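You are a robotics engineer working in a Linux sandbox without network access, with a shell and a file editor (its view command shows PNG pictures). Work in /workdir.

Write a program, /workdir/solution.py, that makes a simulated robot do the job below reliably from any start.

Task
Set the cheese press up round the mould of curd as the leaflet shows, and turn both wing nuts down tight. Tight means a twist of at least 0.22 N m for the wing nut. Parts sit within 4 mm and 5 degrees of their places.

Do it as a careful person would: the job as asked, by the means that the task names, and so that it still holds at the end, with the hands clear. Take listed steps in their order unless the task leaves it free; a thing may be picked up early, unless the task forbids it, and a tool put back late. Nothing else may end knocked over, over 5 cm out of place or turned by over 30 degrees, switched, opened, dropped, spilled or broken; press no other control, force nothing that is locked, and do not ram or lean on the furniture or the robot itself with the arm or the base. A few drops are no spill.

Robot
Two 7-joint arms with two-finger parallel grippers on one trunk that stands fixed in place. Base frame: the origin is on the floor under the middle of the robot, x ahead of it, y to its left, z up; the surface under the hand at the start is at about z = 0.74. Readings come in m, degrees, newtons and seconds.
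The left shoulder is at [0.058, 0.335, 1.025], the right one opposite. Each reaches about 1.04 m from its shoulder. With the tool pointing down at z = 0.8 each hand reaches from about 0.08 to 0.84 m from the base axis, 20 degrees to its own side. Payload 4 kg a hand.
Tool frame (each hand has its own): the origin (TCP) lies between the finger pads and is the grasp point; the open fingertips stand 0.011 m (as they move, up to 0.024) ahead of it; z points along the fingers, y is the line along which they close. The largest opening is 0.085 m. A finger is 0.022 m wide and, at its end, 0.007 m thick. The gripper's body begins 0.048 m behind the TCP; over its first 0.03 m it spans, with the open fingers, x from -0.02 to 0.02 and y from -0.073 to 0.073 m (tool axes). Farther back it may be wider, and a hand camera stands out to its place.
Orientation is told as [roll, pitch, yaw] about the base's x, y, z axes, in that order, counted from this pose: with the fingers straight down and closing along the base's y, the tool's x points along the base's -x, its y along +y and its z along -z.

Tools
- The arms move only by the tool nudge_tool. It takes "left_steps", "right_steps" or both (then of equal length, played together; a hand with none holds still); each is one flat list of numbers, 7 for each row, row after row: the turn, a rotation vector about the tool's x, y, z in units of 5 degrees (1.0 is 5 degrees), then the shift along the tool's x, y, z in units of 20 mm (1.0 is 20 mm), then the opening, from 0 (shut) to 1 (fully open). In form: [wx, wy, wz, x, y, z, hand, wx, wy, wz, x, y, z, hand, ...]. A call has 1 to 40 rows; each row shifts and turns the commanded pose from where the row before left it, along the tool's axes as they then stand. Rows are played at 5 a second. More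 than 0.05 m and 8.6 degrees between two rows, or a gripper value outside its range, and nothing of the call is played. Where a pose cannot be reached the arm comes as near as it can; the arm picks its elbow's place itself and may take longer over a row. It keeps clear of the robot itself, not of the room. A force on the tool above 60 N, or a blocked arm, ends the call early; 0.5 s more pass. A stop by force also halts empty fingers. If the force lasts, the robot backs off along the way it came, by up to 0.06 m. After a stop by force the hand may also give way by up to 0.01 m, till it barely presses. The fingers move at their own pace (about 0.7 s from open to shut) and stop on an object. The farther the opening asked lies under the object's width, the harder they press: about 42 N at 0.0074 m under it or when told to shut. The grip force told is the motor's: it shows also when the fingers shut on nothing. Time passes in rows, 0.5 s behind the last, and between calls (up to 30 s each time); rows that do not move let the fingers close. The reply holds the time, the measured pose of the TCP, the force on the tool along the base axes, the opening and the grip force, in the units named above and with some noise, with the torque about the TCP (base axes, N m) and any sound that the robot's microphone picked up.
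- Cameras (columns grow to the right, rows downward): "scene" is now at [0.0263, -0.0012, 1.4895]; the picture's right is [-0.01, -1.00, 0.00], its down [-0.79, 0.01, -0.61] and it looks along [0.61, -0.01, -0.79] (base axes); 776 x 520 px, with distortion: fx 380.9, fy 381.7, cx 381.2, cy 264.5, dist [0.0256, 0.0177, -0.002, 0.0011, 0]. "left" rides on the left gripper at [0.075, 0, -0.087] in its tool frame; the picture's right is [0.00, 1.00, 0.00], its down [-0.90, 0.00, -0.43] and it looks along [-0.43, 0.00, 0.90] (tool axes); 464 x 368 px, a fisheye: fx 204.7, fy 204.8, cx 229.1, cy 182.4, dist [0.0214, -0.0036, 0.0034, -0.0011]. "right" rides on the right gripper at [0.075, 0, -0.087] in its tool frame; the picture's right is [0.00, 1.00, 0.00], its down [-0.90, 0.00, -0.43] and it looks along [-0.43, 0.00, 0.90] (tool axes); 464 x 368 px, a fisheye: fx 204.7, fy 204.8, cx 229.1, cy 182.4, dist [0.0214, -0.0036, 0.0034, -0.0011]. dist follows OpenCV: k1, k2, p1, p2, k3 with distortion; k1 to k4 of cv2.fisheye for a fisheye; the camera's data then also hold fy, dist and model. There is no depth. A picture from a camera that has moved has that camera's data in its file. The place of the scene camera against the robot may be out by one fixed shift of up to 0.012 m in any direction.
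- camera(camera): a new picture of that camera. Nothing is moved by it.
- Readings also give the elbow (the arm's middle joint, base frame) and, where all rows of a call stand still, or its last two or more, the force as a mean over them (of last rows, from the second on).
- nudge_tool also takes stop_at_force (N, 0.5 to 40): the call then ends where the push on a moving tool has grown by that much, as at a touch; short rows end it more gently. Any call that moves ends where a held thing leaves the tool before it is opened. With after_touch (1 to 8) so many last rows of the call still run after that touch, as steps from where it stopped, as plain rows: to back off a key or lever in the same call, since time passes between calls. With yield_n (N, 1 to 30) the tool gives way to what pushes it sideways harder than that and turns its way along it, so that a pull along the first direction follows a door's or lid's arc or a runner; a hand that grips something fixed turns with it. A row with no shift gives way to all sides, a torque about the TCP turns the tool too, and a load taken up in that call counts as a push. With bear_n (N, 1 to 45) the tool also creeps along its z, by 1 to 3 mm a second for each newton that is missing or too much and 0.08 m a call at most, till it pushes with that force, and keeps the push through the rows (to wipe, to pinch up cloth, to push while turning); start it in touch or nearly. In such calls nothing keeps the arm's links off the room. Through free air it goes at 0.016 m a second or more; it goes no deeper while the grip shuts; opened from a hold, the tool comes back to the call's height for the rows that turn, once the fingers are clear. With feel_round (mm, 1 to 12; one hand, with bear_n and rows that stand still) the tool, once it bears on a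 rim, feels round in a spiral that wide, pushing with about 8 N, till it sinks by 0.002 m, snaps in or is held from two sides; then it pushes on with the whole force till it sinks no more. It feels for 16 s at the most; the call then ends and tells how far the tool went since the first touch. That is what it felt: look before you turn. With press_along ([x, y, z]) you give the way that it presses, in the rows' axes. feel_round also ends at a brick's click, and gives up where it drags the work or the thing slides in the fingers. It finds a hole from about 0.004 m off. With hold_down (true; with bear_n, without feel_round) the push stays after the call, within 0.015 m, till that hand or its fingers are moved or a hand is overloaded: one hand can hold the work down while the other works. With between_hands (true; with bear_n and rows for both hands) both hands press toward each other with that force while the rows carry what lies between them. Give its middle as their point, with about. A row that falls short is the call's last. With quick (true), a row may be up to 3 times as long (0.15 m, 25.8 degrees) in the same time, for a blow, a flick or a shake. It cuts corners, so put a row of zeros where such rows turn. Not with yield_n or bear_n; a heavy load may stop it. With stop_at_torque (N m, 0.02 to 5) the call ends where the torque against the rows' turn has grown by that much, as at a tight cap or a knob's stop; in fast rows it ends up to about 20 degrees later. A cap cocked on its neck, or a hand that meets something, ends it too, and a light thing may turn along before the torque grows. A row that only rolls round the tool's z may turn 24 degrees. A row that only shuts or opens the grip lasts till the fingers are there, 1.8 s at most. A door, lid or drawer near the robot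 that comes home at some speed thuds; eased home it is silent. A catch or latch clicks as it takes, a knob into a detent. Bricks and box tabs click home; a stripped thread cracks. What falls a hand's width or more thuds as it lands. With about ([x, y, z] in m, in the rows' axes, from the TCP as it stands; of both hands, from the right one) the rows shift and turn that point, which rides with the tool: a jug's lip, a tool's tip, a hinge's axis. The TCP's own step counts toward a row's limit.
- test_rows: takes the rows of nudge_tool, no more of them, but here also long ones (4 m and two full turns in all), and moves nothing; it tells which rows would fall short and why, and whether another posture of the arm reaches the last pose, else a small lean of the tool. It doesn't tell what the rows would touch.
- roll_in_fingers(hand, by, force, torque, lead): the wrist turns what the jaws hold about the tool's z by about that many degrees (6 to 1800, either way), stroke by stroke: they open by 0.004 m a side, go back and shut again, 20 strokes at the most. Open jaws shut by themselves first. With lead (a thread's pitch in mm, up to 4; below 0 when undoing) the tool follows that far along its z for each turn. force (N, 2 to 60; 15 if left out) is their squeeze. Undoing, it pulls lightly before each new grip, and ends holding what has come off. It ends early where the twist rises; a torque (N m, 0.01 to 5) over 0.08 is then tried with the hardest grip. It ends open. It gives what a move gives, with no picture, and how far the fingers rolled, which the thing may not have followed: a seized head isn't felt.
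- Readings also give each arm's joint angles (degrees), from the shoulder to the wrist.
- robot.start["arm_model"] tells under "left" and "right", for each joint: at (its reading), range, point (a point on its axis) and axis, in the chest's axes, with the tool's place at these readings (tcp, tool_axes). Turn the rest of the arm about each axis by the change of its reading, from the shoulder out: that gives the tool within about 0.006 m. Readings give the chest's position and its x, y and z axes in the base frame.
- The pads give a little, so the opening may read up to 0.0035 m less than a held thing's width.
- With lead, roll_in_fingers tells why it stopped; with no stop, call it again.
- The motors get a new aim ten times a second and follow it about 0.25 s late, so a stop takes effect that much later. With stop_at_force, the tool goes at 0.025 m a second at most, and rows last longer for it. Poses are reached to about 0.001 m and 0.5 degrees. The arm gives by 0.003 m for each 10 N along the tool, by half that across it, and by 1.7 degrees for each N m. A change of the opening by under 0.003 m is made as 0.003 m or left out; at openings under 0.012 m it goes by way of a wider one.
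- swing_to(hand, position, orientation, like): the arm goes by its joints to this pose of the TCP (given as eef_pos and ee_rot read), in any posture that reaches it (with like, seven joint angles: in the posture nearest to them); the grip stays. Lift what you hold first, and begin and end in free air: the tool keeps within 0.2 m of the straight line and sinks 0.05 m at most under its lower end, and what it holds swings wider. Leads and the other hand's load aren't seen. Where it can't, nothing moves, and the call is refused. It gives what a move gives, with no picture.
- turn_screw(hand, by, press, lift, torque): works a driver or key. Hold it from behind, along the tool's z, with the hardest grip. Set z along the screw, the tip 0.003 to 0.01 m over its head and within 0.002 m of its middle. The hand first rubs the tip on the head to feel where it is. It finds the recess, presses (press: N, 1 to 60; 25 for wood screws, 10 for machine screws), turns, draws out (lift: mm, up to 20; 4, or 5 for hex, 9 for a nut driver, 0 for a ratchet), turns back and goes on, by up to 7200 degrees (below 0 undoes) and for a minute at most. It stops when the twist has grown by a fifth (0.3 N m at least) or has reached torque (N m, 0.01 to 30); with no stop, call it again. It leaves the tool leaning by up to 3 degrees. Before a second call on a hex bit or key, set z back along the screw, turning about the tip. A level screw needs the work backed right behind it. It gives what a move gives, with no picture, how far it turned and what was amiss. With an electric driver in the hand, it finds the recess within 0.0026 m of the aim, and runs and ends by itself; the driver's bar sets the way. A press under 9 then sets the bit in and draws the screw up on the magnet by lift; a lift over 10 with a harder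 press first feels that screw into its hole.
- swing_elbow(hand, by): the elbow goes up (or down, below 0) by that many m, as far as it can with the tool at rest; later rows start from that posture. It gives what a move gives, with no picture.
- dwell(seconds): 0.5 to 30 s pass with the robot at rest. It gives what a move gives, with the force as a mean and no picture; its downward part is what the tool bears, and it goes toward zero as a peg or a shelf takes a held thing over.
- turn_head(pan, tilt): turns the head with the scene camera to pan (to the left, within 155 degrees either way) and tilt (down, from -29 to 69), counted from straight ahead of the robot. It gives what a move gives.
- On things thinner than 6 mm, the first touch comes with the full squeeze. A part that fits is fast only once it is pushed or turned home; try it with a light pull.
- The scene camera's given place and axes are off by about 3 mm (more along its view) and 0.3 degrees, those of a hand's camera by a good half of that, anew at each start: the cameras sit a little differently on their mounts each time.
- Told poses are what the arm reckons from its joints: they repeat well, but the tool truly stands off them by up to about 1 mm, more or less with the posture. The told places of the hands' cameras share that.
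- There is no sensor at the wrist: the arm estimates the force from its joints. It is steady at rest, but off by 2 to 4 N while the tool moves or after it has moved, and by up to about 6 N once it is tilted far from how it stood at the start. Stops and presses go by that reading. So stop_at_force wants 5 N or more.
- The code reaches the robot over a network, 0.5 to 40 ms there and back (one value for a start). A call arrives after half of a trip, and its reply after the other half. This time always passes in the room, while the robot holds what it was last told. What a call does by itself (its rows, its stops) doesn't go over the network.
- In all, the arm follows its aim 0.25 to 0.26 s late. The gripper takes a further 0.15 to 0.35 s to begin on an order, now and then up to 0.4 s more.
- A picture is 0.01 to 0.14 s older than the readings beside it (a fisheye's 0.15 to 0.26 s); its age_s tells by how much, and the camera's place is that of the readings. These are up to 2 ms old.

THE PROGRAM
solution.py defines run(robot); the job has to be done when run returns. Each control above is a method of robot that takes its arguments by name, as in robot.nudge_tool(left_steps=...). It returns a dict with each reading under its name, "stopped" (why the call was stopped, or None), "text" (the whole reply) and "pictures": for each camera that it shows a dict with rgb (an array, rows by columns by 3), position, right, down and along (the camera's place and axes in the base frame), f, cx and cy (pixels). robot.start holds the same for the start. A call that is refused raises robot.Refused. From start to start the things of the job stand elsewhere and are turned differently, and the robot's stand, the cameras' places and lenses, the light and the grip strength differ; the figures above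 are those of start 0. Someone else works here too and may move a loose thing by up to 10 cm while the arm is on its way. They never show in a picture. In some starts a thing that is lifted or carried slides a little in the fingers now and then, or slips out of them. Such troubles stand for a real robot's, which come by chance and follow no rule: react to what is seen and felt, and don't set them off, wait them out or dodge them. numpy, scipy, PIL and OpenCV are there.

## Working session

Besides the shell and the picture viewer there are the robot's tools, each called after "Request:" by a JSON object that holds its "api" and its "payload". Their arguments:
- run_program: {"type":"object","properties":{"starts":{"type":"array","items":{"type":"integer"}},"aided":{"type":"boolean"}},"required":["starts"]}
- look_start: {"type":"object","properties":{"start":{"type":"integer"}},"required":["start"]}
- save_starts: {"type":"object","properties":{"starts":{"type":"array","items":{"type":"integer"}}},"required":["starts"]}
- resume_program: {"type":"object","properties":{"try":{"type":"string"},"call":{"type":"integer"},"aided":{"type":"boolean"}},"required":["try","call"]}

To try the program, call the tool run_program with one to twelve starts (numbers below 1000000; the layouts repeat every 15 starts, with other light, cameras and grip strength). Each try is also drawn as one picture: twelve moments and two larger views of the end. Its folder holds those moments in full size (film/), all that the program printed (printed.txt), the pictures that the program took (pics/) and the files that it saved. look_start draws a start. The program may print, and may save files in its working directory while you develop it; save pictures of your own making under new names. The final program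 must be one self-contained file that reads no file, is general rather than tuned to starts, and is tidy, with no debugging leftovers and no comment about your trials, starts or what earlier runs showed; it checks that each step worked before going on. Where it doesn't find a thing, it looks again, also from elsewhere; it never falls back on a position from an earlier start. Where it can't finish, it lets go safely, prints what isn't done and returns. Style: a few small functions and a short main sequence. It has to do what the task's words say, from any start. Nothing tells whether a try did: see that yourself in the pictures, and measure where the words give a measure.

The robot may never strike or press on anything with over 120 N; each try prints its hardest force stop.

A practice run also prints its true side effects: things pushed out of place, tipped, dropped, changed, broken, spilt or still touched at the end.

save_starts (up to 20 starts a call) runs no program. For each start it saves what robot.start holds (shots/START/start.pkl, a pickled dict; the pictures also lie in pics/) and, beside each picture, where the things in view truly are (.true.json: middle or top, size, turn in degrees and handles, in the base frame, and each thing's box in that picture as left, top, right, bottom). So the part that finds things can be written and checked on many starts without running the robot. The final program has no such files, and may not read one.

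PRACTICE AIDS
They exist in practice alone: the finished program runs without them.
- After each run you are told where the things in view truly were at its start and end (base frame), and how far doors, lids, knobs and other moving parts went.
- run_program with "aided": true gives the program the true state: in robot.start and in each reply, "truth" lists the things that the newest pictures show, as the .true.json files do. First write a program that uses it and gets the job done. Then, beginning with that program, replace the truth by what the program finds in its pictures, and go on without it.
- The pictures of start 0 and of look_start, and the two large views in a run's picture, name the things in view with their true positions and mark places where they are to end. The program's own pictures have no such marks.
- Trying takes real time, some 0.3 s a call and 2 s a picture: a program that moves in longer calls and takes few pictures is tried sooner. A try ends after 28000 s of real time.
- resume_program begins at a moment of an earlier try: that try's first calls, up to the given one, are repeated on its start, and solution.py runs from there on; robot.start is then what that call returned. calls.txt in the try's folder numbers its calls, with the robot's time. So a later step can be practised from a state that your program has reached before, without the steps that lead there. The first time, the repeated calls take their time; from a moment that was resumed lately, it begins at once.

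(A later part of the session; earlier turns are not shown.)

View /workdir/pics/a.png

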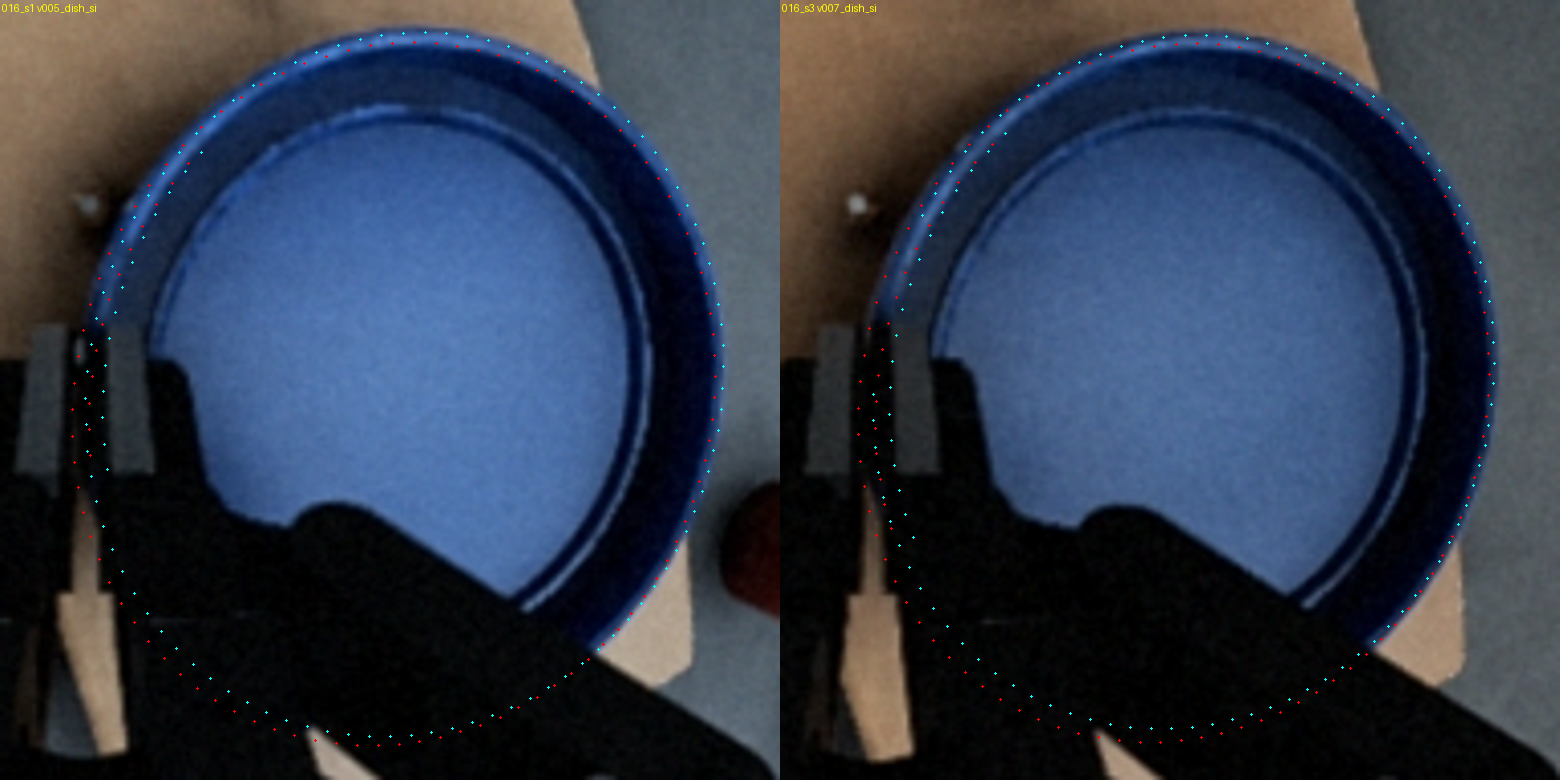

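```bash
cd /workdir; ls; wc -l src/*; cat build.sh; cat src/a_head.py src/b_arm.py
```

```text
build.sh
cam.py
dev.py
g2.py
geo.py
lay.py
lib0.py
lib1.py
lib2.py
mont.py
o1.txt
o2.txt
pics
runs
shots
solution.py
src
start0
t1.py
t10.py
t11.py
t2.py
t3.py
t4.py
t5.py
t6.py
t7.py
t8.py
t9.py
tints.pkl
tplan.py
u1.py
u2.py
u3.py
u4.py
u5.py
u6.py
u7.py
u8.py
vw.py
   78 src/a_head.py
  197 src/b_arm.py
   61 src/c0_outline.py
  156 src/c_parts.py
  169 src/d_view.py
  101 src/e_find.py
  140 src/f_bench.py
  146 src/g_work.py
  113 src/h_nuts.py
  102 src/x_aided.py
   53 src/x_debug.py
   23 src/x_lib.py
   34 src/x_nut.py
    6 src/x_survey.py
 1379 total
#!/bin/bash
cd /workdir/src
cat a_head.py b_arm.py c0_outline.py c_parts.py d_view.py e_find.py f_bench.py g_work.py h_nuts.py > ../solution.py
for f in "$@"; do cat $f.py >> ../solution.py; done
python3 -c "exec(open('../solution.py').read())" && wc -l ../solution.py
"""Sets the cheese press up round the mould and turns both wing nuts down tight."""
from copy import copy
from dataclasses import dataclass
from functools import cached_property

import cv2
import numpy as np
from scipy import ndimage
from scipy.optimize import least_squares
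from scipy.spatial.transform import Rotation

TABLE = 0.74
BOARD = TABLE + 0.030
ROD_TIP = TABLE + 0.196
ROD_SPAN = 0.088
TRAVEL = TABLE + 0.29
SIDE_ROOM = 0.62
UP = np.array([0.0, 0.0, 1.0])


class Trouble(Exception):
    """A step did not work, and may be tried again."""


class Lost(Exception):
    """The job cannot be finished."""


# ---------------------------------------------------------------- geometry

def unit(v):
    return v / np.linalg.norm(v, axis=-1, keepdims=True)


def wrap(degrees):
    return (degrees + 180) % 360 - 180


def level(azimuth):
    a = np.radians(azimuth)
    return np.stack([np.cos(a), np.sin(a), 0 * a], -1)


def azimuth_of(v):
    return np.degrees(np.arctan2(v[1], v[0]))


def pose(position=(0, 0, 0), yaw=0.0, pitch=0.0):
    cy, sy, cp, sp = (f(np.radians(a)) for a in (yaw, pitch) for f in (np.cos, np.sin))
    return np.array([[cy * cp, -sy, cy * sp, position[0]],
                     [sy * cp, cy, sy * sp, position[1]],
                     [-sp, 0, cp, position[2]],
                     [0, 0, 0, 1]])


def tool_pose(position, heading, tilt):
    """The fingers point down and lean by tilt towards heading; they close level, across it."""
    return pose(position, heading + 180, tilt + 180)


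def shifted(frame, by):
    return pose(by) @ frame


def moved(frame, change):
    """A frame shifted and turned by six numbers, in its own axes."""
    step = pose(change[:3])
    step[:3, :3] = Rotation.from_rotvec(change[3:]).as_matrix()
    return frame @ step


def apply(frame, points):
    return np.asarray(points) @ frame[:3, :3].T + frame[:3, 3]


def fingertip(opening):
    """How far the fingertips stand ahead of the TCP."""
    return np.sqrt(0.0575 ** 2 - (opening / 2 - 0.0055) ** 2) - 0.033


# ---------------------------------------------------------------- arms

UPPER_ARM, FOREARM, HAND = 0.4208, 0.3144, 0.3095
DOWN = np.diag([-1.0, 1.0, -1.0])
OPEN = 0.085
SWIVELS = np.radians(np.arange(-60, 61, 10))


def euler_zyz(m):
    return np.degrees([np.arctan2(m[:, 1, 2], m[:, 0, 2]), np.arccos(np.clip(m[:, 2, 2], -1, 1)),
                       np.arctan2(m[:, 2, 1], -m[:, 2, 0])]).T


def beyond(value, limit, scale):
    return (np.maximum(value - limit, 0) / scale) ** 2


class Arm:
    """One arm: its kinematics, its last readings and the pose that it was last told."""

    def __init__(self, robot, name):
        self.robot, self.name = robot, name
        self.side = 1 if name == 'left' else -1
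        self.shoulder = np.array([0.058, 0.335 * self.side, 1.025])
        self.read(robot.start)
        self.aim, self.opening, self.parked = self.pose, OPEN, False
        self.mount_error = mount_error_of(robot.start['pictures'][name], self.pose)

    def read(self, reply):
        self.reply = reply
        self.pose = pose(reply[self.name + '_eef_pos'])
        self.pose[:3, :3] = Rotation.from_euler('xyz', reply[self.name + '_ee_rot'], degrees=True).as_matrix() @ DOWN
        self.joints = np.array(reply[self.name + '_joint angles'])
        self.width = reply[self.name + '_grip_width']
        self.force = np.array(reply[self.name + '_force'])
        self.moment = np.array(reply[self.name + '_moment'])
        if reply['stopped']:
            self.aim = self.pose
        return reply['stopped']

    def wrist(self, tool):
        return tool[:3, 3] - HAND * tool[:3, 2] - self.shoulder

    def postures(self, tool):
        """Joint angles and elbow places, one for each swivel of the elbow."""
        wrist = self.wrist(tool)
        reach = np.clip(np.linalg.norm(wrist), 0.2, UPPER_ARM + FOREARM - 0.001)
        out = unit(wrist)
        up = unit(UP - out * out[2])
        along = (reach ** 2 + UPPER_ARM ** 2 - FOREARM ** 2) / (2 * reach)
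        elbow = along * out + np.sqrt(UPPER_ARM ** 2 - along ** 2) * (
            np.outer(np.cos(SWIVELS), up) + np.outer(np.sin(SWIVELS), self.side * np.cross(up, out)))
        upper, fore = unit(elbow), unit(reach * out - elbow)
        hinge = unit(np.cross(upper, fore))
        first, second = (np.stack([np.cross(hinge, link), hinge, link], -1) for link in (upper, fore))
        bend = np.degrees(np.arccos(np.sum(upper * fore, -1)))
        hand = second.transpose(0, 2, 1) @ tool[:3, :3] @ np.diag([-1, -1, 1])
        signs = [-self.side, 1, self.side, 1, self.side, 1, self.side]
        return np.column_stack([euler_zyz(first), bend, euler_zyz(hand)]) * signs, elbow + self.shoulder

    def best_posture(self, tool):
        """The easiest posture for a tool pose, and how awkward it is (0 is easy)."""
        j, elbow = self.postures(tool)
        cost = ((SWIVELS / 0.52) ** 2 + beyond(35, j[:, 5], 10) + beyond(j[:, 5], 100, 5)
                + beyond(abs(j[:, 6]), 110, 15) + beyond(abs(j[:, 4]), 100, 15) + beyond(15, j[:, 1], 8)
                + beyond(j[:, 3], 125, 5) + beyond(abs(j[:, 0]), 80, 20)
                + beyond(elbow[:, 1] * self.side, 0.42, 0.03) + beyond(-tool[1, 3] * self.side, 0.15, 0.03)
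                + beyond(np.linalg.norm(self.wrist(tool)), 0.70, 0.008))
        return j[cost.argmin()], cost.min()

    def forward(self, j):
        s = self.side
        upper = Rotation.from_euler('ZYZ', [-s * j[0], j[1], s * j[2]], degrees=True)
        fore = upper * Rotation.from_euler('y', j[3], degrees=True)
        hand = fore * Rotation.from_euler('ZYZ', [s * j[4], j[5], s * j[6] + 180], degrees=True)
        links = UPPER_ARM * upper.apply(UP) + FOREARM * fore.apply(UP) + HAND * hand.apply(UP)
        return self.shoulder + links, hand.as_matrix()

    def lifted(self, tool):
        """The tool at travel height, drawn in as far as the arm's reach needs."""
        tool = shifted(tool, UP * max(0.0, TRAVEL - tool[2, 3]))
        while np.linalg.norm(self.wrist(tool)) > 0.71:
            tool = shifted(tool, -0.005 * level(azimuth_of(self.wrist(tool))))
        return tool

    def coordinates(self, tool):
        """Position, heading and tilt, the heading counted on from the line of the arm."""
        line = azimuth_of(tool[:3, 3] - self.shoulder)
        heading = line + wrap(azimuth_of(tool[:3, 1]) + 90 - line)
        return np.r_[tool[:3, 3], heading, np.degrees(np.arctan2(tool[:3, 2] @ level(heading), -tool[2, 2]))]

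    def route(self, start, end, depth=3):
        """Splits a joint move between two (coordinates, joints) until it stays near the straight line."""
        middle, joints = (start[0] + end[0]) / 2, (start[1] + end[1]) / 2
        tool = self.lifted(tool_pose(middle[:3], *middle[3:]))
        position, axes = self.forward(joints)
        off = position - tool[:3, 3]
        if not depth or (np.linalg.norm(off) < 0.06 and off[2] > -0.015 and axes[2] @ tool[2, :3] > 0.994):
            return [end]
        j = self.postures(tool)[0]
        j = np.vstack([j, wrap(j * [1, -1, 1, 1, 1, 1, 1] + [180, 0, 180, 0, 0, 0, 0])])
        j = np.vstack([j, wrap(j * [1, 1, 1, 1, 1, -1, 1] + [0, 0, 0, 0, 180, 0, 180])])
        cost = np.sum((j - joints) ** 2, 1) + 1e5 * ((abs(j[:, 5]) > 115) | (abs(j).max(1) > 173))
        half = np.r_[tool[:3, 3], middle[3:]], j[cost.argmin()]
        return self.route(start, half, depth - 1) + self.route(half, end, depth - 1)

    def swing(self, tool, joints):
        turn = Rotation.from_matrix(tool[:3, :3] @ DOWN).as_euler('xyz', degrees=True)
        try:
            reply = self.robot.swing_to(hand=self.name, position=tool[:3, 3].tolist(), orientation=turn.tolist(),
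                                        like=joints.tolist())
        except self.robot.Refused:
            return self.move(tool)
        self.aim = tool
        if self.read(reply):
            raise Trouble(f'the {self.name} arm was stopped on its way')

    def rise(self):
        """Goes straight up to travel height."""
        if self.aim[2, 3] < ROD_TIP + 0.03:
            self.move(shifted(self.aim, UP * 0.04), step=0.015)
        if self.aim[2, 3] < TRAVEL - 0.02:
            self.move(self.lifted(self.aim))

    def travel(self, tool):
        """Goes up, over at travel height, and down to a pose."""
        self.parked = False
        self.rise()
        over = self.lifted(tool)
        start = self.coordinates(self.aim), self.joints
        for place, joints in self.route(start, (self.coordinates(over), self.best_posture(over)[0])):
            self.swing(tool_pose(place[:3], *place[3:]), joints)
        self.move(tool, step=0.025)

    def park(self):
        if not self.parked:
            self.travel(tool_pose([0.36, 0.42 * self.side, TRAVEL], 15 * self.side, 0))
            self.parked = True

    def play(self, rows, **stops):
        """Tells whether one of the stops that were asked for ended the rows; any other stop is trouble."""
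        steps = {self.name + '_steps': [float(v) for row in rows for v in [*row, self.opening / OPEN]]}
        stopped = self.read(self.robot.nudge_tool(**steps, **stops))
        if stopped and not stops:
            raise Trouble(f'the {self.name} arm was stopped: {stopped}')
        return bool(stopped)

    def move(self, tool, step=0.04, **stops):
        """Goes straight to a pose."""
        axes, shift = self.aim[:3, :3], tool[:3, 3] - self.aim[:3, 3]
        spin = Rotation.from_matrix(axes.T @ tool[:3, :3]).as_rotvec(degrees=True)
        count = int(np.clip(np.ceil(max(np.linalg.norm(shift) / step, np.linalg.norm(spin) / 8)), 1, 40))
        turned = Rotation.from_rotvec(np.outer(np.arange(count) / count, spin), degrees=True)
        self.aim = tool
        return self.play([np.r_[spin / count / 5, s / count / 0.02] for s in turned.inv().apply(axes.T @ shift)],
                         **stops)

    def roll(self, degrees, step, **stops):
        """Turns about the tool's z."""
        count = int(np.clip(np.ceil(abs(degrees) / step), 1, 40))
        self.aim = self.aim @ pose(yaw=degrees)
        return self.play([[0, 0, degrees / count / 5, 0, 0, 0]] * count, **stops)

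    def settle(self, tool):
        """Goes to a pose and takes out what the joints leave over."""
        self.move(tool, step=0.015)
        for _ in range(3):
            shift = tool[:3, 3] - self.pose[:3, 3]
            turn = Rotation.from_matrix(self.pose[:3, :3].T @ tool[:3, :3]).as_rotvec()
            if np.linalg.norm(shift[:2]) < 0.0003 and np.linalg.norm(turn) < 0.004:
                break
            self.move(shifted(moved(self.aim, np.r_[0, 0, 0, 0.8 * turn]), 0.8 * shift))

    def lower(self, height):
        """Goes gently down to a height or to a touch, which it feels for twice. Gives how far short it ends."""
        end, touch = shifted(self.aim, UP * (height - self.pose[2, 3])), np.inf
        while self.move(end, step=0.002, stop_at_force=6) and self.pose[2, 3] < touch - 0.002:
            touch = self.pose[2, 3]
        return self.pose[2, 3] - height

    def grip(self, opening):
        self.opening = opening
        self.play([np.zeros(6)])

    def has(self, kind):
        return self.opening == 0 and max(0.001, kind.width - 0.004) < self.width < kind.width + 0.004

    def rest(self):
        self.read(self.robot.dwell(seconds=0.6))

    def look(self):
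        self.rest()
        view = View(self.robot.camera(camera=self.name)['pictures'][self.name], self.pose, self.mount_error)
        view.hide_hand(self.width)
        return view
```

```bash
cd /workdir; cat src/c0_outline.py src/c_parts.py
```

```text
# ---------------------------------------------------------------- outlines
# An outline is an array of points, each with its tangent and the way that the surface beside it faces.

def ring(radius, z, outward=0.0, upward=1.0, x=0.0):
    out = level(np.linspace(0, 360, int(20 + 1200 * radius), endpoint=False))
    return np.stack([radius * out + [x, 0, z], np.cross(UP, out), outward * out + upward * UP], 1)


def path(corners, z, step=0.001, foot=False):
    """Straight edges from corner to corner, anticlockwise."""
    rows = []
    for a, b in zip(corners, corners[1:]):
        a, b = np.array([*a, z]), np.array([*b, z])
        count = int(np.ceil(np.linalg.norm(b - a) / step))
        face = np.cross(unit(b - a), UP) - 0.15 * UP if foot else UP
        rows += [(a + (b - a) * (k + 0.5) / count, unit(b - a), face) for k in range(count)]
    return np.array(rows)


def line(start, end, face, count):
    start, end = np.array(start), np.array(end)
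    return np.array([(point, unit(end - start), face) for point in np.linspace(start, end, count + 2)[1:-1]])


def rectangle(x, y, z, step, foot=False):
    return path([(x, y), (-x, y), (-x, -y), (x, -y), (x, y)], z, step, foot)


def drum(radius, height, *rings):
    return np.vstack([ring(radius, height), ring(radius, 0, 1, -0.0015 / height), *rings])


def cup(radius, inner, height):
    """Only those edges of a thin wall that stand against something else."""
    return np.vstack([ring(radius, height, -1, 0.0015 / height), ring(inner, height, 1, 0),
                      ring(radius, 0, 1, -0.0015 / height)])


def bar(width, height):
    return np.vstack([rectangle(0.1079, width / 2, height, 0.004), rectangle(0.1079, width / 2, 0, 0.004, foot=True),
                      ring(0.0051, height, x=ROD_SPAN), ring(0.0051, height, x=-ROD_SPAN)])


def mirrored(outline, signs):
    return np.vstack([outline, outline * signs])


WING = np.array([(1.5, 8.3), (-4.5, 8.3), (-7.2, 8.3), (-5, 16), (4, 20.5), (11, 19), (11, 12.5), (1.5, 8.3)]) / 1000
LYING_NUT_OUTLINE = mirrored(np.vstack([path(WING[2:], 0.0103), path([(-0.011, 0.008), (-0.011, 0)], 0.014),
                                        path([(0.0005, 0.007), (0.0005, 0)], 0.014)]), [1, -1, 1])
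WING_TOP = path([(0.0125, -0.002), (0.0195, -0.002), (0.0195, 0.002), (0.0125, 0.002)], 0.022)
NUT_OUTLINE = np.vstack([ring(0.0077, 0.0115), ring(0.0046, 0.0115), mirrored(WING_TOP, [-1, 1, 1])])
COLLAR_OUTLINE = drum(0.0106, 0.009, ring(0.0046, 0, -1, 0.05), ring(0.0049, 0.009, 1, -0.05))
SPRING_OUTLINE = drum(0.009, 0.031, ring(0.0059, 0.031), ring(0.0059, 0.002, -1, -0.05))
BOARD_OUTLINE = rectangle(0.1145, 0.0795, BOARD - TABLE - 0.002, 0.004)
PAD_EDGES = np.array([[(9, 43, 11.4), (-11, 43, 11.4)], [(-11, 43, 10.4), (-11, 43, -21.6)],
                      [(11, 44, 9.4), (11, 44, -22.6)], [(11, 49.6, -0.6), (11, 49.6, -22.6)],
                      [(11, 44, -26.4), (11, 49.6, -26.4)], [(11, 43, 8), (11, 49.6, 8)]]) / 1000
OPEN_PADS_OUTLINE = mirrored(np.vstack([line(*edge, -UP, 16) for edge in PAD_EDGES]), [1, -1, 1])


# ---------------------------------------------------------------- parts and plans

@dataclass(eq=False)
class Kind:
    """A sort of part. Its frame lies in the middle of its foot, x along its length."""
    name: str
    outline: np.ndarray
    radius: float
    height: float
    tint: tuple = None          # log red/green, log green/blue and log brightness, against the table; None is steel
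    count: int = 1
    length: float = 0.0         # half the length of a part that is not round
    symmetry: int = 15          # a turn by so many degrees changes nothing
    seat: float = 0.0           # the height of its foot in the finished press
    entry: float = ROD_TIP      # the height at which its foot would strike something if it came down amiss
    width: float = 0.0          # what the fingers close on
    bite: float = 0.0012        # the height of the fingertips over its foot
    gap: float = 0.020          # how much wider the fingers open
    grips: tuple = ((0, 0),)
    tilts: tuple = (25, 12, 37, 48)
    aside: tuple = (-0.03, 0)   # where it is held, off its place, so that the camera sees past it
    least: float = 0.38         # the least score of a true sighting


@dataclass(eq=False)
class Part:
    kind: Kind
    frame: np.ndarray
    score: float = 1.0

    @property
    def place(self):
        return self.frame[:3, 3]


BASE = Kind('press base', BOARD_OUTLINE, 0.080, 0.030, (0.26, 0.30, 0.45), length=0.115, symmetry=180)
ROD = Kind('rod', ring(0.0032, ROD_TIP - TABLE), 0.005, ROD_TIP - TABLE)
DISH = Kind('whey dish', cup(0.0624, 0.0598, 0.020), 0.062, 0.020, (-0.51, -0.48, -0.1),
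            seat=BOARD, entry=BOARD + 0.012, width=0.003, bite=0.009, gap=0.013,
            grips=((0, 0.0607), (0, -0.0607)), tilts=(15, 28, 40), aside=(0, 0))
MOULD = Kind('cheese mould', cup(0.0482, 0.0455, 0.060), 0.048, 0.060, (0.07, 0.18, 0.6),
             seat=BOARD + 0.004, entry=BOARD + 0.020, width=0.003, bite=0.042, gap=0.016,
             grips=((0, 0.0467), (0, -0.0467)), tilts=(15, 28, 40), aside=(0, 0))
DISC = Kind('pressing disc', drum(0.0442, 0.008, ring(0.0093, 0.031)), 0.044, 0.031, (0.17, 0.68, 0.5),
            seat=BOARD + 0.038, entry=BOARD + 0.064, width=0.020, bite=0.013)
BLOCK = Kind('pusher block', drum(0.0205, 0.036), 0.021, 0.036, (0.97, 0.24, -0.5),
             seat=BOARD + 0.048, entry=BOARD + 0.069, width=0.041, bite=0.012, aside=(-0.04, 0))
WOOD_BAR = Kind('wooden bar', bar(0.0336, 0.018), 0.017, 0.018, (0.32, 0.19, -0.25), length=0.108, symmetry=180,
                seat=BOARD + 0.084, width=0.034, bite=0.003, tilts=(20, 10, 30), aside=(0.035, 0.029))
SPRING = Kind('spring', SPRING_OUTLINE, 0.0095, 0.032, (-0.54, 0.49, -0.85), count=2,
              seat=BOARD + 0.102, width=0.019, bite=0.012, least=0.2)
METAL_BAR = Kind('metal bar', bar(0.0273, 0.010), 0.014, 0.010, length=0.108, symmetry=180,
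                 seat=BOARD + 0.134, width=0.028, tilts=(20, 10, 30, 42), aside=(0.035, 0.024))
COLLAR = Kind('brass collar', COLLAR_OUTLINE, 0.0105, 0.009, (0.27, 0.7, -0.3), count=2,
              seat=BOARD + 0.144, width=0.021)
NUT = Kind('wing nut', NUT_OUTLINE, 0.0083, 0.022, count=2, length=0.021, symmetry=180,
           seat=BOARD + 0.160, width=0.0166, bite=0.002, tilts=(20, 10, 30), aside=(-0.035, 0))
LYING_NUT = Kind('wing nut', LYING_NUT_OUTLINE, 0.021, 0.017, symmetry=360,
                 width=0.042, bite=0.0015, grips=((0.004, 0),), tilts=(-30, -38, 0, 25, 40))
ORDER = [DISH, MOULD, DISC, BLOCK, WOOD_BAR, SPRING, METAL_BAR, COLLAR, NUT]

FINGER = np.array([[0.006, 0.004, -0.005, 0.005], [-0.006, 0.004, -0.005, 0.005],
                   [0.0, 0.009, -0.025, 0.012], [0.0, 0.018, -0.050, 0.015]])
BODY = np.array([[0, 0.05, -0.068, 0.022], [0, -0.05, -0.068, 0.022], [0, 0, -0.07, 0.024], [0, 0, -0.11, 0.042],
                 [0, 0, -0.16, 0.047], [0, 0, -0.21, 0.047], [0, 0, -0.26, 0.047], [0, 0, -0.31, 0.05],
                 [0.075, 0, -0.10, 0.026], [0.05, 0.025, -0.165, 0.03], [0.05, -0.025, -0.165, 0.03]])


def hold_at(point, heading, tilt, width):
    """The tool over a point, with the fingers' lowest corner at the point's height."""
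    tool, lean = tool_pose([0, 0, 0], heading, tilt), np.sin(np.radians(tilt))
    end = apply(tool, [-0.014 * lean, 0, fingertip(width)])
    return shifted(tool, point + UP * (0.011 - 0.014 * abs(lean)) * abs(lean) - end)


def holds(kind):
    """The ways to hold a part, as tool poses in its frame; the favoured ones come first."""
    leans = [(0, tilt) for tilt in kind.tilts]
    if kind is LYING_NUT:
        leans = [(180, 60), (180, 52)] + leans + [(180, tilt) for tilt in (0, 25, 40)]
    return [(hold_at(np.array([*grip, kind.bite]), heading, tilt, kind.width), 0.4 * rank + 20 * abs(grip[0]))
            for rank, (heading, tilt) in enumerate(leans) for grip in kind.grips]


def spins(frame, step):
    return [frame @ pose(yaw=yaw) for yaw in range(0, 360, step)]


def posts(part):
    """A part as upright cylinders: rows of x, y, radius, top."""
    kind = part.kind
    end = max(kind.length - kind.radius, 0)
    return [[*apply(part.frame, [x, 0, 0])[:2], kind.radius, part.place[2] + kind.height]
            for x in np.linspace(-end, end, 1 + 2 * int(end / 0.012))]


def bulk(part):
    """Points whose hull holds a part."""
    points = part.kind.outline[:, 0]
    return apply(part.frame, np.vstack([points, points * [1, 1, 0]]))


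def lookout(kind, goal):
    """Where a part is held for the last look at its place."""
    return goal @ pose([*kind.aside, kind.entry + 0.012 - kind.seat])


def crowding(tool, opening, obstacles):
    """How near the hand comes to the obstacles and the table (0 is well clear)."""
    finger = FINGER + [0, opening / 2, fingertip(opening), 0]
    balls = np.vstack([BODY, finger, finger * [1, -1, 1, 1]])
    centres = apply(tool, balls[:, :3])
    aside = np.linalg.norm(centres[:, None, :2] - obstacles[:, :2], axis=-1) - obstacles[:, 2]
    clear = np.hypot(np.maximum(aside, 0), np.maximum(centres[:, 2:] - obstacles[:, 3], 0)).min(1)
    clear[:len(BODY)] = np.minimum(clear, centres[:, 2] - TABLE)[:len(BODY)]
    return beyond(0.014, clear - balls[:, 3], 0.004).sum()


@dataclass
class Plan:
    """How a part is moved: the hold is the tool's pose in the part's frame."""
    cost: float
    kind: Kind
    arm: Arm
    hold: np.ndarray
    source: np.ndarray
    goal: np.ndarray


def plan_move(arms, part, goals, obstacles):
    """Chooses the arm, the hold and the turn of the part at both ends."""
    kind = part.kind

    def easiest(arm, hold, frames, opening, before):
        def cost(frame):
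            others = obstacles[np.linalg.norm(obstacles[:, :2] - frame[:2, 3], axis=1) > 0.006]
            return max(crowding(tool, opening, others) + arm.best_posture(tool)[1]
                       for tool in (frame @ hold, before(frame) @ hold))
        return min(((cost(frame), frame) for frame in frames), key=lambda c: c[0])

    def above(frame):
        return shifted(frame, UP * 0.03)

    def last_look(frame):
        return lookout(kind, frame) if kind.seat else above(frame)

    plans = []
    for arm in arms:
        for hold, liking in holds(kind):
            take, source = easiest(arm, hold, spins(part.frame, kind.symmetry), kind.width + kind.gap, above)
            if take < min([300] + [plan.cost for plan in plans]):
                put, goal = easiest(arm, hold, goals, kind.width + 0.008, last_look)
                plans.append(Plan(liking + take + put, kind, arm, hold, source, goal))
    return min(plans, key=lambda plan: plan.cost, default=None)
```

```bash
cd /workdir; cat src/d_view.py src/e_find.py
```

```text
# ---------------------------------------------------------------- pictures

class View:
    """A picture with its camera's model, corrected for the error of its mount."""

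    def __init__(self, picture, tool=None, mount_error=None):
        self.picture, self.tool = picture, tool
        self.rgb = picture['rgb'].astype(np.float32)
        self.clear = np.ones(self.rgb.shape[:2], np.float32)
        self.mount(mount_error)

    def hide(self, points):
        """Leaves out the part of the picture that a convex thing covers."""
        blot(self.clear, self.project(points), 1)

    def hide_hand(self, opening):
        y, z = opening / 2, fingertip(opening)
        pad = [(y + 0.001, z), (y + 0.008, z), (y + 0.014, z - 0.012), (y + 0.016, z - 0.04), (y + 0.001, z - 0.04)]
        link = [(y + 0.002, z - 0.038), (y + 0.016, z - 0.032), (y + 0.03, z - 0.045), (0.07, -0.085), (0.006, -0.085)]
        body = [(0.0, -0.05), (0.04, -0.05), (0.06, -0.1), (0.0, -0.1)]
        for side in (1, -1):
            for half, corners in ((0.011, pad), (0.015, link), (0.018, body)):
                self.hide(apply(self.tool, [(x, side * y, z) for x in (-half, half) for y, z in corners]))
        rows, columns = np.indices(self.clear.shape)
        self.clear[np.hypot(columns - self.picture['cx'], rows - self.picture['cy']) > 1.07 * self.picture['f']] = 0

    def mount(self, error):
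        left, _, right = np.linalg.svd([self.picture[axis] for axis in ('right', 'down', 'along')])
        self.axes, self.centre = left @ right, np.array(self.picture['position'])
        if error is not None:
            self.centre = self.centre + self.tool[:3, :3] @ error[:3]
            self.axes = Rotation.from_rotvec(self.tool[:3, :3] @ error[3:]).apply(self.axes)
        return self

    def project(self, points):
        p = self.picture
        x, y, z = np.moveaxis((points - self.centre) @ self.axes.T, -1, 0)
        if p['model'] == 'fisheye':
            radius = np.hypot(x, y) + 1e-12
            angle = np.arctan2(radius, z)
            scale = angle * np.polyval([*p['dist'][::-1], 1], angle ** 2) / radius
            u, v = x * scale, y * scale
        else:
            k1, k2, p1, p2, k3 = p['dist']
            x, y = x / np.maximum(z, 1e-3), y / np.maximum(z, 1e-3)
            r2 = x * x + y * y
            scale = np.polyval([k3, k2, k1, 1], np.minimum(r2, 3))
            u = x * scale + 2 * p1 * x * y + p2 * (r2 + 2 * x * x)
            v = y * scale + 2 * p2 * x * y + p1 * (r2 + 2 * y * y)
        return np.stack([u * p['f'] + p['cx'], v * p['fy'] + p['cy']], -1) - 0.5

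    @cached_property
    def edges(self):
        """The colour gradients' tensor at twice the picture's size, on a scale that ignores the exposure."""
        image = cv2.resize(np.sqrt(self.rgb + 8), None, fx=2, fy=2, interpolation=cv2.INTER_CUBIC)
        image = cv2.GaussianBlur(image / np.sqrt(np.percentile(self.rgb, 70) + 8), (0, 0), 1.2)
        gx, gy = (cv2.Sobel(image, cv2.CV_32F, *d, scale=0.25) for d in ((1, 0), (0, 1)))
        return np.stack([(gx * gx).mean(-1), (gx * gy).mean(-1), (gy * gy).mean(-1)], -1)

    def edge_strength(self, pixels, normals):
        """How sharply the picture changes along the normals, less what it does across them."""
        xx, xy, yy = np.moveaxis(sample(self.edges, 2 * pixels + 0.5), -1, 0)
        along = xx * normals[..., 0] ** 2 + 2 * xy * normals[..., 0] * normals[..., 1] + yy * normals[..., 1] ** 2
        return np.maximum(np.sqrt(np.abs(along)) - np.sqrt(np.abs(xx + yy - along)), 0) * sample(self.clear, pixels)

    def trace(self, outline, frame):
        """The points of an outline that face the camera, and their normals in the picture."""
        points = apply(frame, outline[:, 0])
        tangents, faces = (outline[:, k] @ frame[:3, :3].T for k in (1, 2))
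        shown = np.sum(faces * (self.centre - points), 1) > 0
        along = self.project(points + 1e-4 * tangents) - self.project(points)
        return outline[shown, 0], unit(along[shown, ::-1] * [1, -1])

    def match(self, outline, frame, shifts=np.zeros((1, 3))):
        """How well an outline lies on the picture's edges (0 to 1), for each of some small shifts."""
        points, normals = self.trace(outline, frame)
        pixels = self.project(apply(frame, points) + 1e-4 * np.eye(4, 3)[:, None])
        pixels = np.float32(pixels[3] + np.tensordot(shifts, (pixels[:3] - pixels[3]) / 1e-4, 1))
        strength = self.edge_strength(pixels, np.float32(normals))
        seen = np.maximum(sample(self.clear, pixels).sum(1), 0.2 * len(points))
        return np.sum(strength / (strength + 0.04), 1) / seen

    def shows(self, outline, frame):
        """The share of an outline that is in plain view."""
        return sample(self.clear, self.project(apply(frame, outline[None, :, 0]))).mean()

    def nearest_edges(self, outline, frame, reach):
        """For the points of an outline: the edge found within reach pixels, and its weight."""
        points, normals = self.trace(outline, frame)
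        pixels, steps = self.project(apply(frame, points)), np.arange(-reach, reach + 0.01, 0.125)
        strength = self.edge_strength(pixels[:, None] + steps[:, None] * normals[:, None], normals[:, None])
        peaks = np.zeros_like(strength)
        peaks[:, 1:-1] = strength[:, 1:-1] * (strength[:, 1:-1] >= np.maximum(strength[:, 2:], strength[:, :-2]))
        best = (peaks * np.exp(-(steps / reach) ** 2)).argmax(1)
        height = peaks[np.arange(len(best)), best]
        return points, normals, pixels + steps[best, None] * normals, height / (height + 0.04)


def sample(image, pixels):
    pixels = np.clip(pixels, -9, 9999).astype(np.float32)
    return cv2.remap(image, pixels[..., 0], pixels[..., 1], cv2.INTER_LINEAR)


def blot(image, points, margin):
    hull = cv2.convexHull(np.int32(np.round(points)))
    cv2.fillConvexPoly(image, hull, 0.0)
    cv2.polylines(image, [hull], True, 0.0, 2 * margin)


def adjust(scene, doubt, start):
    """Least squares on edges. scene(x) gives a view, an outline and its frame; doubt is the usual size of each x."""
    doubt = np.array(doubt, float)
    x = np.divide(start, doubt, out=0 * doubt, where=doubt > 0)
    for reach in (2.0, 1.4, 1.0):
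        view, outline, frame = scene(x * doubt)
        points, normals, edges, weights = view.nearest_edges(outline, frame, reach)

        def misfit(x):
            view, _, frame = scene(x * doubt)
            errors = weights * np.sum((view.project(apply(frame, points)) - edges) * normals, 1) / (0.2 * reach)
            return np.r_[softened(errors) / 2, 2 * softened(x / 2)]

        x = least_squares(misfit, x, max_nfev=15).x
    return x * doubt


def softened(errors):
    return np.sign(errors) * np.sqrt(np.log1p(errors ** 2))


def fit(view, outline, frame, reach, doubt, turns=((0, 0, 0),)):
    """Lays an outline on the picture: within reach of a frame along its axes, and near one of some turns of it."""
    pixel = np.linalg.norm(frame[:3, 3] - view.centre) / view.picture['f']
    grids = [np.arange(-int(far / step), int(far / step) + 1) * step for far, step in zip(reach, (pixel, pixel, 0.0015))]
    shifts = np.stack(np.meshgrid(*grids), -1).reshape(-1, 3)
    changes = np.array([[*shift, *turn] for turn in np.radians(turns) for shift in shifts])
    matches = np.concatenate([view.match(outline, moved(frame, [0, 0, 0, *turn]), shifts @ frame[:3, :3].T)
                              for turn in np.radians(turns)])
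    unlikely = np.sum(softened(changes / (np.array(doubt) + 1e-9) / 2) ** 2, 1)
    start = changes[(matches - 0.02 * unlikely).argmax()]
    frame = moved(frame, adjust(lambda x: (view, outline, moved(frame, x)), doubt, start))
    return frame, view.match(outline, frame)[0]


def fit_flat(view, part, reach, yaws=(0,)):
    """Fits a part that stands level at a known height."""
    doubt = [reach / 2, reach / 2, 0, 0, 0, np.radians(np.ptp(yaws))]
    return fit(view, part.kind.outline, part.frame, (reach, reach, 0), doubt, [(0, 0, yaw) for yaw in yaws])


def fit_held(view, kind, hold):
    """Fits a part in the fingers, where it may have slid, swung or drooped."""
    grip = apply(hold, [0, 0, 0.016])
    outline = kind.outline - [grip, [0, 0, 0], [0, 0, 0]]
    droops = (-4, -2, 0, 2, 4) if abs(grip[1]) > 0.02 else (0,)
    doubt = [0.0015, 0.0004, 0.0006, 0.03 if len(droops) > 1 else 0.006, 0.012, 0.008 * (kind.length > 0)]
    frame, match = fit(view, outline, view.tool @ np.linalg.inv(hold) @ pose(grip), (0.008, 0.001, 0.008), doubt,
                       [(droop, swing, 0) for droop in droops for swing in (-9, -6, -3, 0, 3, 6, 9)])
    return frame @ pose(-grip), match


def mount_error_of(picture, tool):
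    """How far a hand's camera sits off its told place, from where it sees the open finger pads."""
    view = View(picture, tool)
    shifts = np.mgrid[-5:5.1:0.5, -5:5.1:0.5, -7:7.1:1].reshape(3, -1).T / 1000
    rough = np.r_[-shifts[view.match(OPEN_PADS_OUTLINE, tool, shifts @ tool[:3, :3].T).argmax()], 0, 0, 0]
    return rough + adjust(lambda x: (view.mount(rough + x), OPEN_PADS_OUTLINE, tool), [0.002] * 6, np.zeros(6))


# ---------------------------------------------------------------- finding things

CELL = 0.0025
CELLS = np.stack(np.meshgrid(np.arange(0.2, 1.2, CELL), np.arange(-0.75, 0.75, CELL), [TABLE], indexing='ij'), -1)[:, :, 0]


def likeness(tint, nominal):
    """How like a nominal tint the tints are (0 to 1); they may well be paler or deeper."""
    hue, spread = np.array(nominal[:2]), 0.05 + 0.25 * np.hypot(*nominal[:2])
    depth = np.clip(tint[..., :2] @ hue / (hue @ hue), 0.75, 1.25)
    off = (np.sum((tint[..., :2] - depth[..., None] * hue) ** 2, -1) / spread ** 2
           + ((tint[..., 2] - nominal[2]) / (0.3 + 2.2 * spread)) ** 2)
    return 1 / (1 + off ** 2)


def blurred(image, metres):
    return cv2.GaussianBlur(np.float32(image), (0, 0), metres / CELL)


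def mean_under(shape, image):
    return cv2.filter2D(np.float32(image), -1, np.float32(shape / shape.sum()), borderType=cv2.BORDER_CONSTANT)


class Chart:
    """What a view shows of the table, laid out flat, in colours measured against the table's own."""

    def __init__(self, view, table):
        self.view = view
        near = np.linalg.norm(CELLS[..., :2] - view.centre[:2], axis=-1) < 1.7 * (view.centre[2] - TABLE)
        window = ndimage.find_objects(near.astype(int))[0]
        self.cells = CELLS[window]
        self.seen = np.float32(near[window] & (sample(view.clear, view.project(self.cells)) > 0.9))
        self.table_colour = np.median(self.colours(0)[(self.seen > 0) & table[window]], 0)
        self.flat = self.tint(0.005)
        self.bare = (np.linalg.norm(self.flat[..., :2], axis=-1) < 0.1) & (abs(self.flat[..., 2] + 0.3) < 0.75)

    def colours(self, height):
        return blurred(sample(self.view.rgb, self.view.project(self.cells + UP * height)), 0.0015) + 6

    def tint(self, height):
        r, g, b = np.moveaxis(np.log(self.colours(height) / self.table_colour), -1, 0)
        return np.dstack([r - g, g - b, (r + g + b) / 3])

    def claim(self, points):
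        """Leaves out the part of the table that a known thing covers."""
        rays = points - self.view.centre
        ends = self.view.centre + rays * ((TABLE + 0.005 - self.view.centre[2]) / np.minimum(rays[:, 2:], -0.02))
        blot(self.seen, (ends - self.cells[0, 0])[:, 1::-1] / CELL, 3)

    def tall_things(self, base):
        """Large bright things behind the press, such as the leaflet, as posts that rise away from their edges."""
        offset = self.cells - base[:3, 3]
        covered = ~self.bare & (self.flat[..., 2] > -0.6) & (self.seen > 0) & (offset[..., 0] > 0.08)
        depth = ndimage.distance_transform_edt(ndimage.binary_fill_holes(blurred(covered, 0.008) > 0.45)) * CELL
        depth *= ndimage.maximum_filter(depth, 25) > 0.02
        chosen = ((depth > 0) & (depth < 0.12) & (abs(offset[..., 1]) < SIDE_ROOM))[::6, ::6]
        places, depth = self.cells[::6, ::6][chosen], depth[::6, ::6][chosen]
        return np.column_stack([places[:, :2], 0.008 + 0 * depth, np.minimum(TABLE + 0.04 + 4 * depth, TABLE + 0.27)])

    def spots(self, kind):
        """The likeliest places for a kind: its colour within its shape, and bare table all round."""
        if kind.tint:
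            alike, plain = likeness(self.tint(kind.height / 2), kind.tint), self.bare
        else:
            contrast = blurred(np.hypot(*np.gradient(self.flat[..., 2])) * self.seen, 0.005)
            grey = np.linalg.norm(blurred(self.flat, 0.004)[..., :2] - 0.04, axis=-1) < 0.12
            alike, plain = grey * np.clip(contrast / 0.05 - 0.3, 0, 1), self.bare & (contrast < 0.05)
        alike, plain = alike * self.seen, np.where(self.seen, plain, 0.7)
        long = kind.length > 0.05
        radius, margin = kind.radius if long or kind.tint else 0.016, 0.012 + 0.5 * kind.height
        reach = int((np.hypot(kind.length, radius) + margin) / CELL) + 4
        x, y = np.mgrid[-reach:reach + 1, -reach:reach + 1] * CELL
        yaws, scores = np.arange(0, 180, 6 if long else 180), []
        for c, s, _ in level(yaws):
            out = (np.maximum(abs(c * x + s * y) - kind.length, abs(c * y - s * x) - radius) if long
                   else np.hypot(x, y) - radius)
            scores.append(mean_under(out < 0, alike) * mean_under(abs(out - margin) < 0.005, plain))
        score, turn = np.max(scores, 0), np.argmax(scores, 0)
        smooth = blurred(score, kind.height / 4)
        peaks = np.argwhere((smooth == ndimage.maximum_filter(smooth, 21)) & (score > 0.15))
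        found = [Part(kind, pose(self.cells[i, j], yaws[turn[i, j]]), score[i, j]) for i, j in peaks]
        return sorted(found, key=lambda part: -part.score)[:2]

    def examine(self, spot):
        """Lays the outline on a spot; the score then tells of both colour and shape."""
        tries = [(spot.kind, np.arange(-9, 10, 1.5) if spot.kind.length else [0])]
        if spot.kind is NUT:
            tries = [(NUT, range(-90, 90, 12)), (LYING_NUT, range(-180, 180, 12))]
        parts = []
        for kind, yaws in tries:
            frame, match = fit_flat(self.view, Part(kind, spot.frame), 0.009 + kind.height / 5 + kind.length / 7, yaws)
            parts.append(Part(kind, frame, match * np.sqrt(spot.score)))
        return max(parts, key=lambda part: part.score)


def find(charts, kind):
    """The best sighting of a kind, or None."""
    parts = [chart.examine(spot) for chart in charts for spot in chart.spots(kind)]
    return max((part for part in parts if part.score > kind.least), key=lambda part: part.score, default=None)
```

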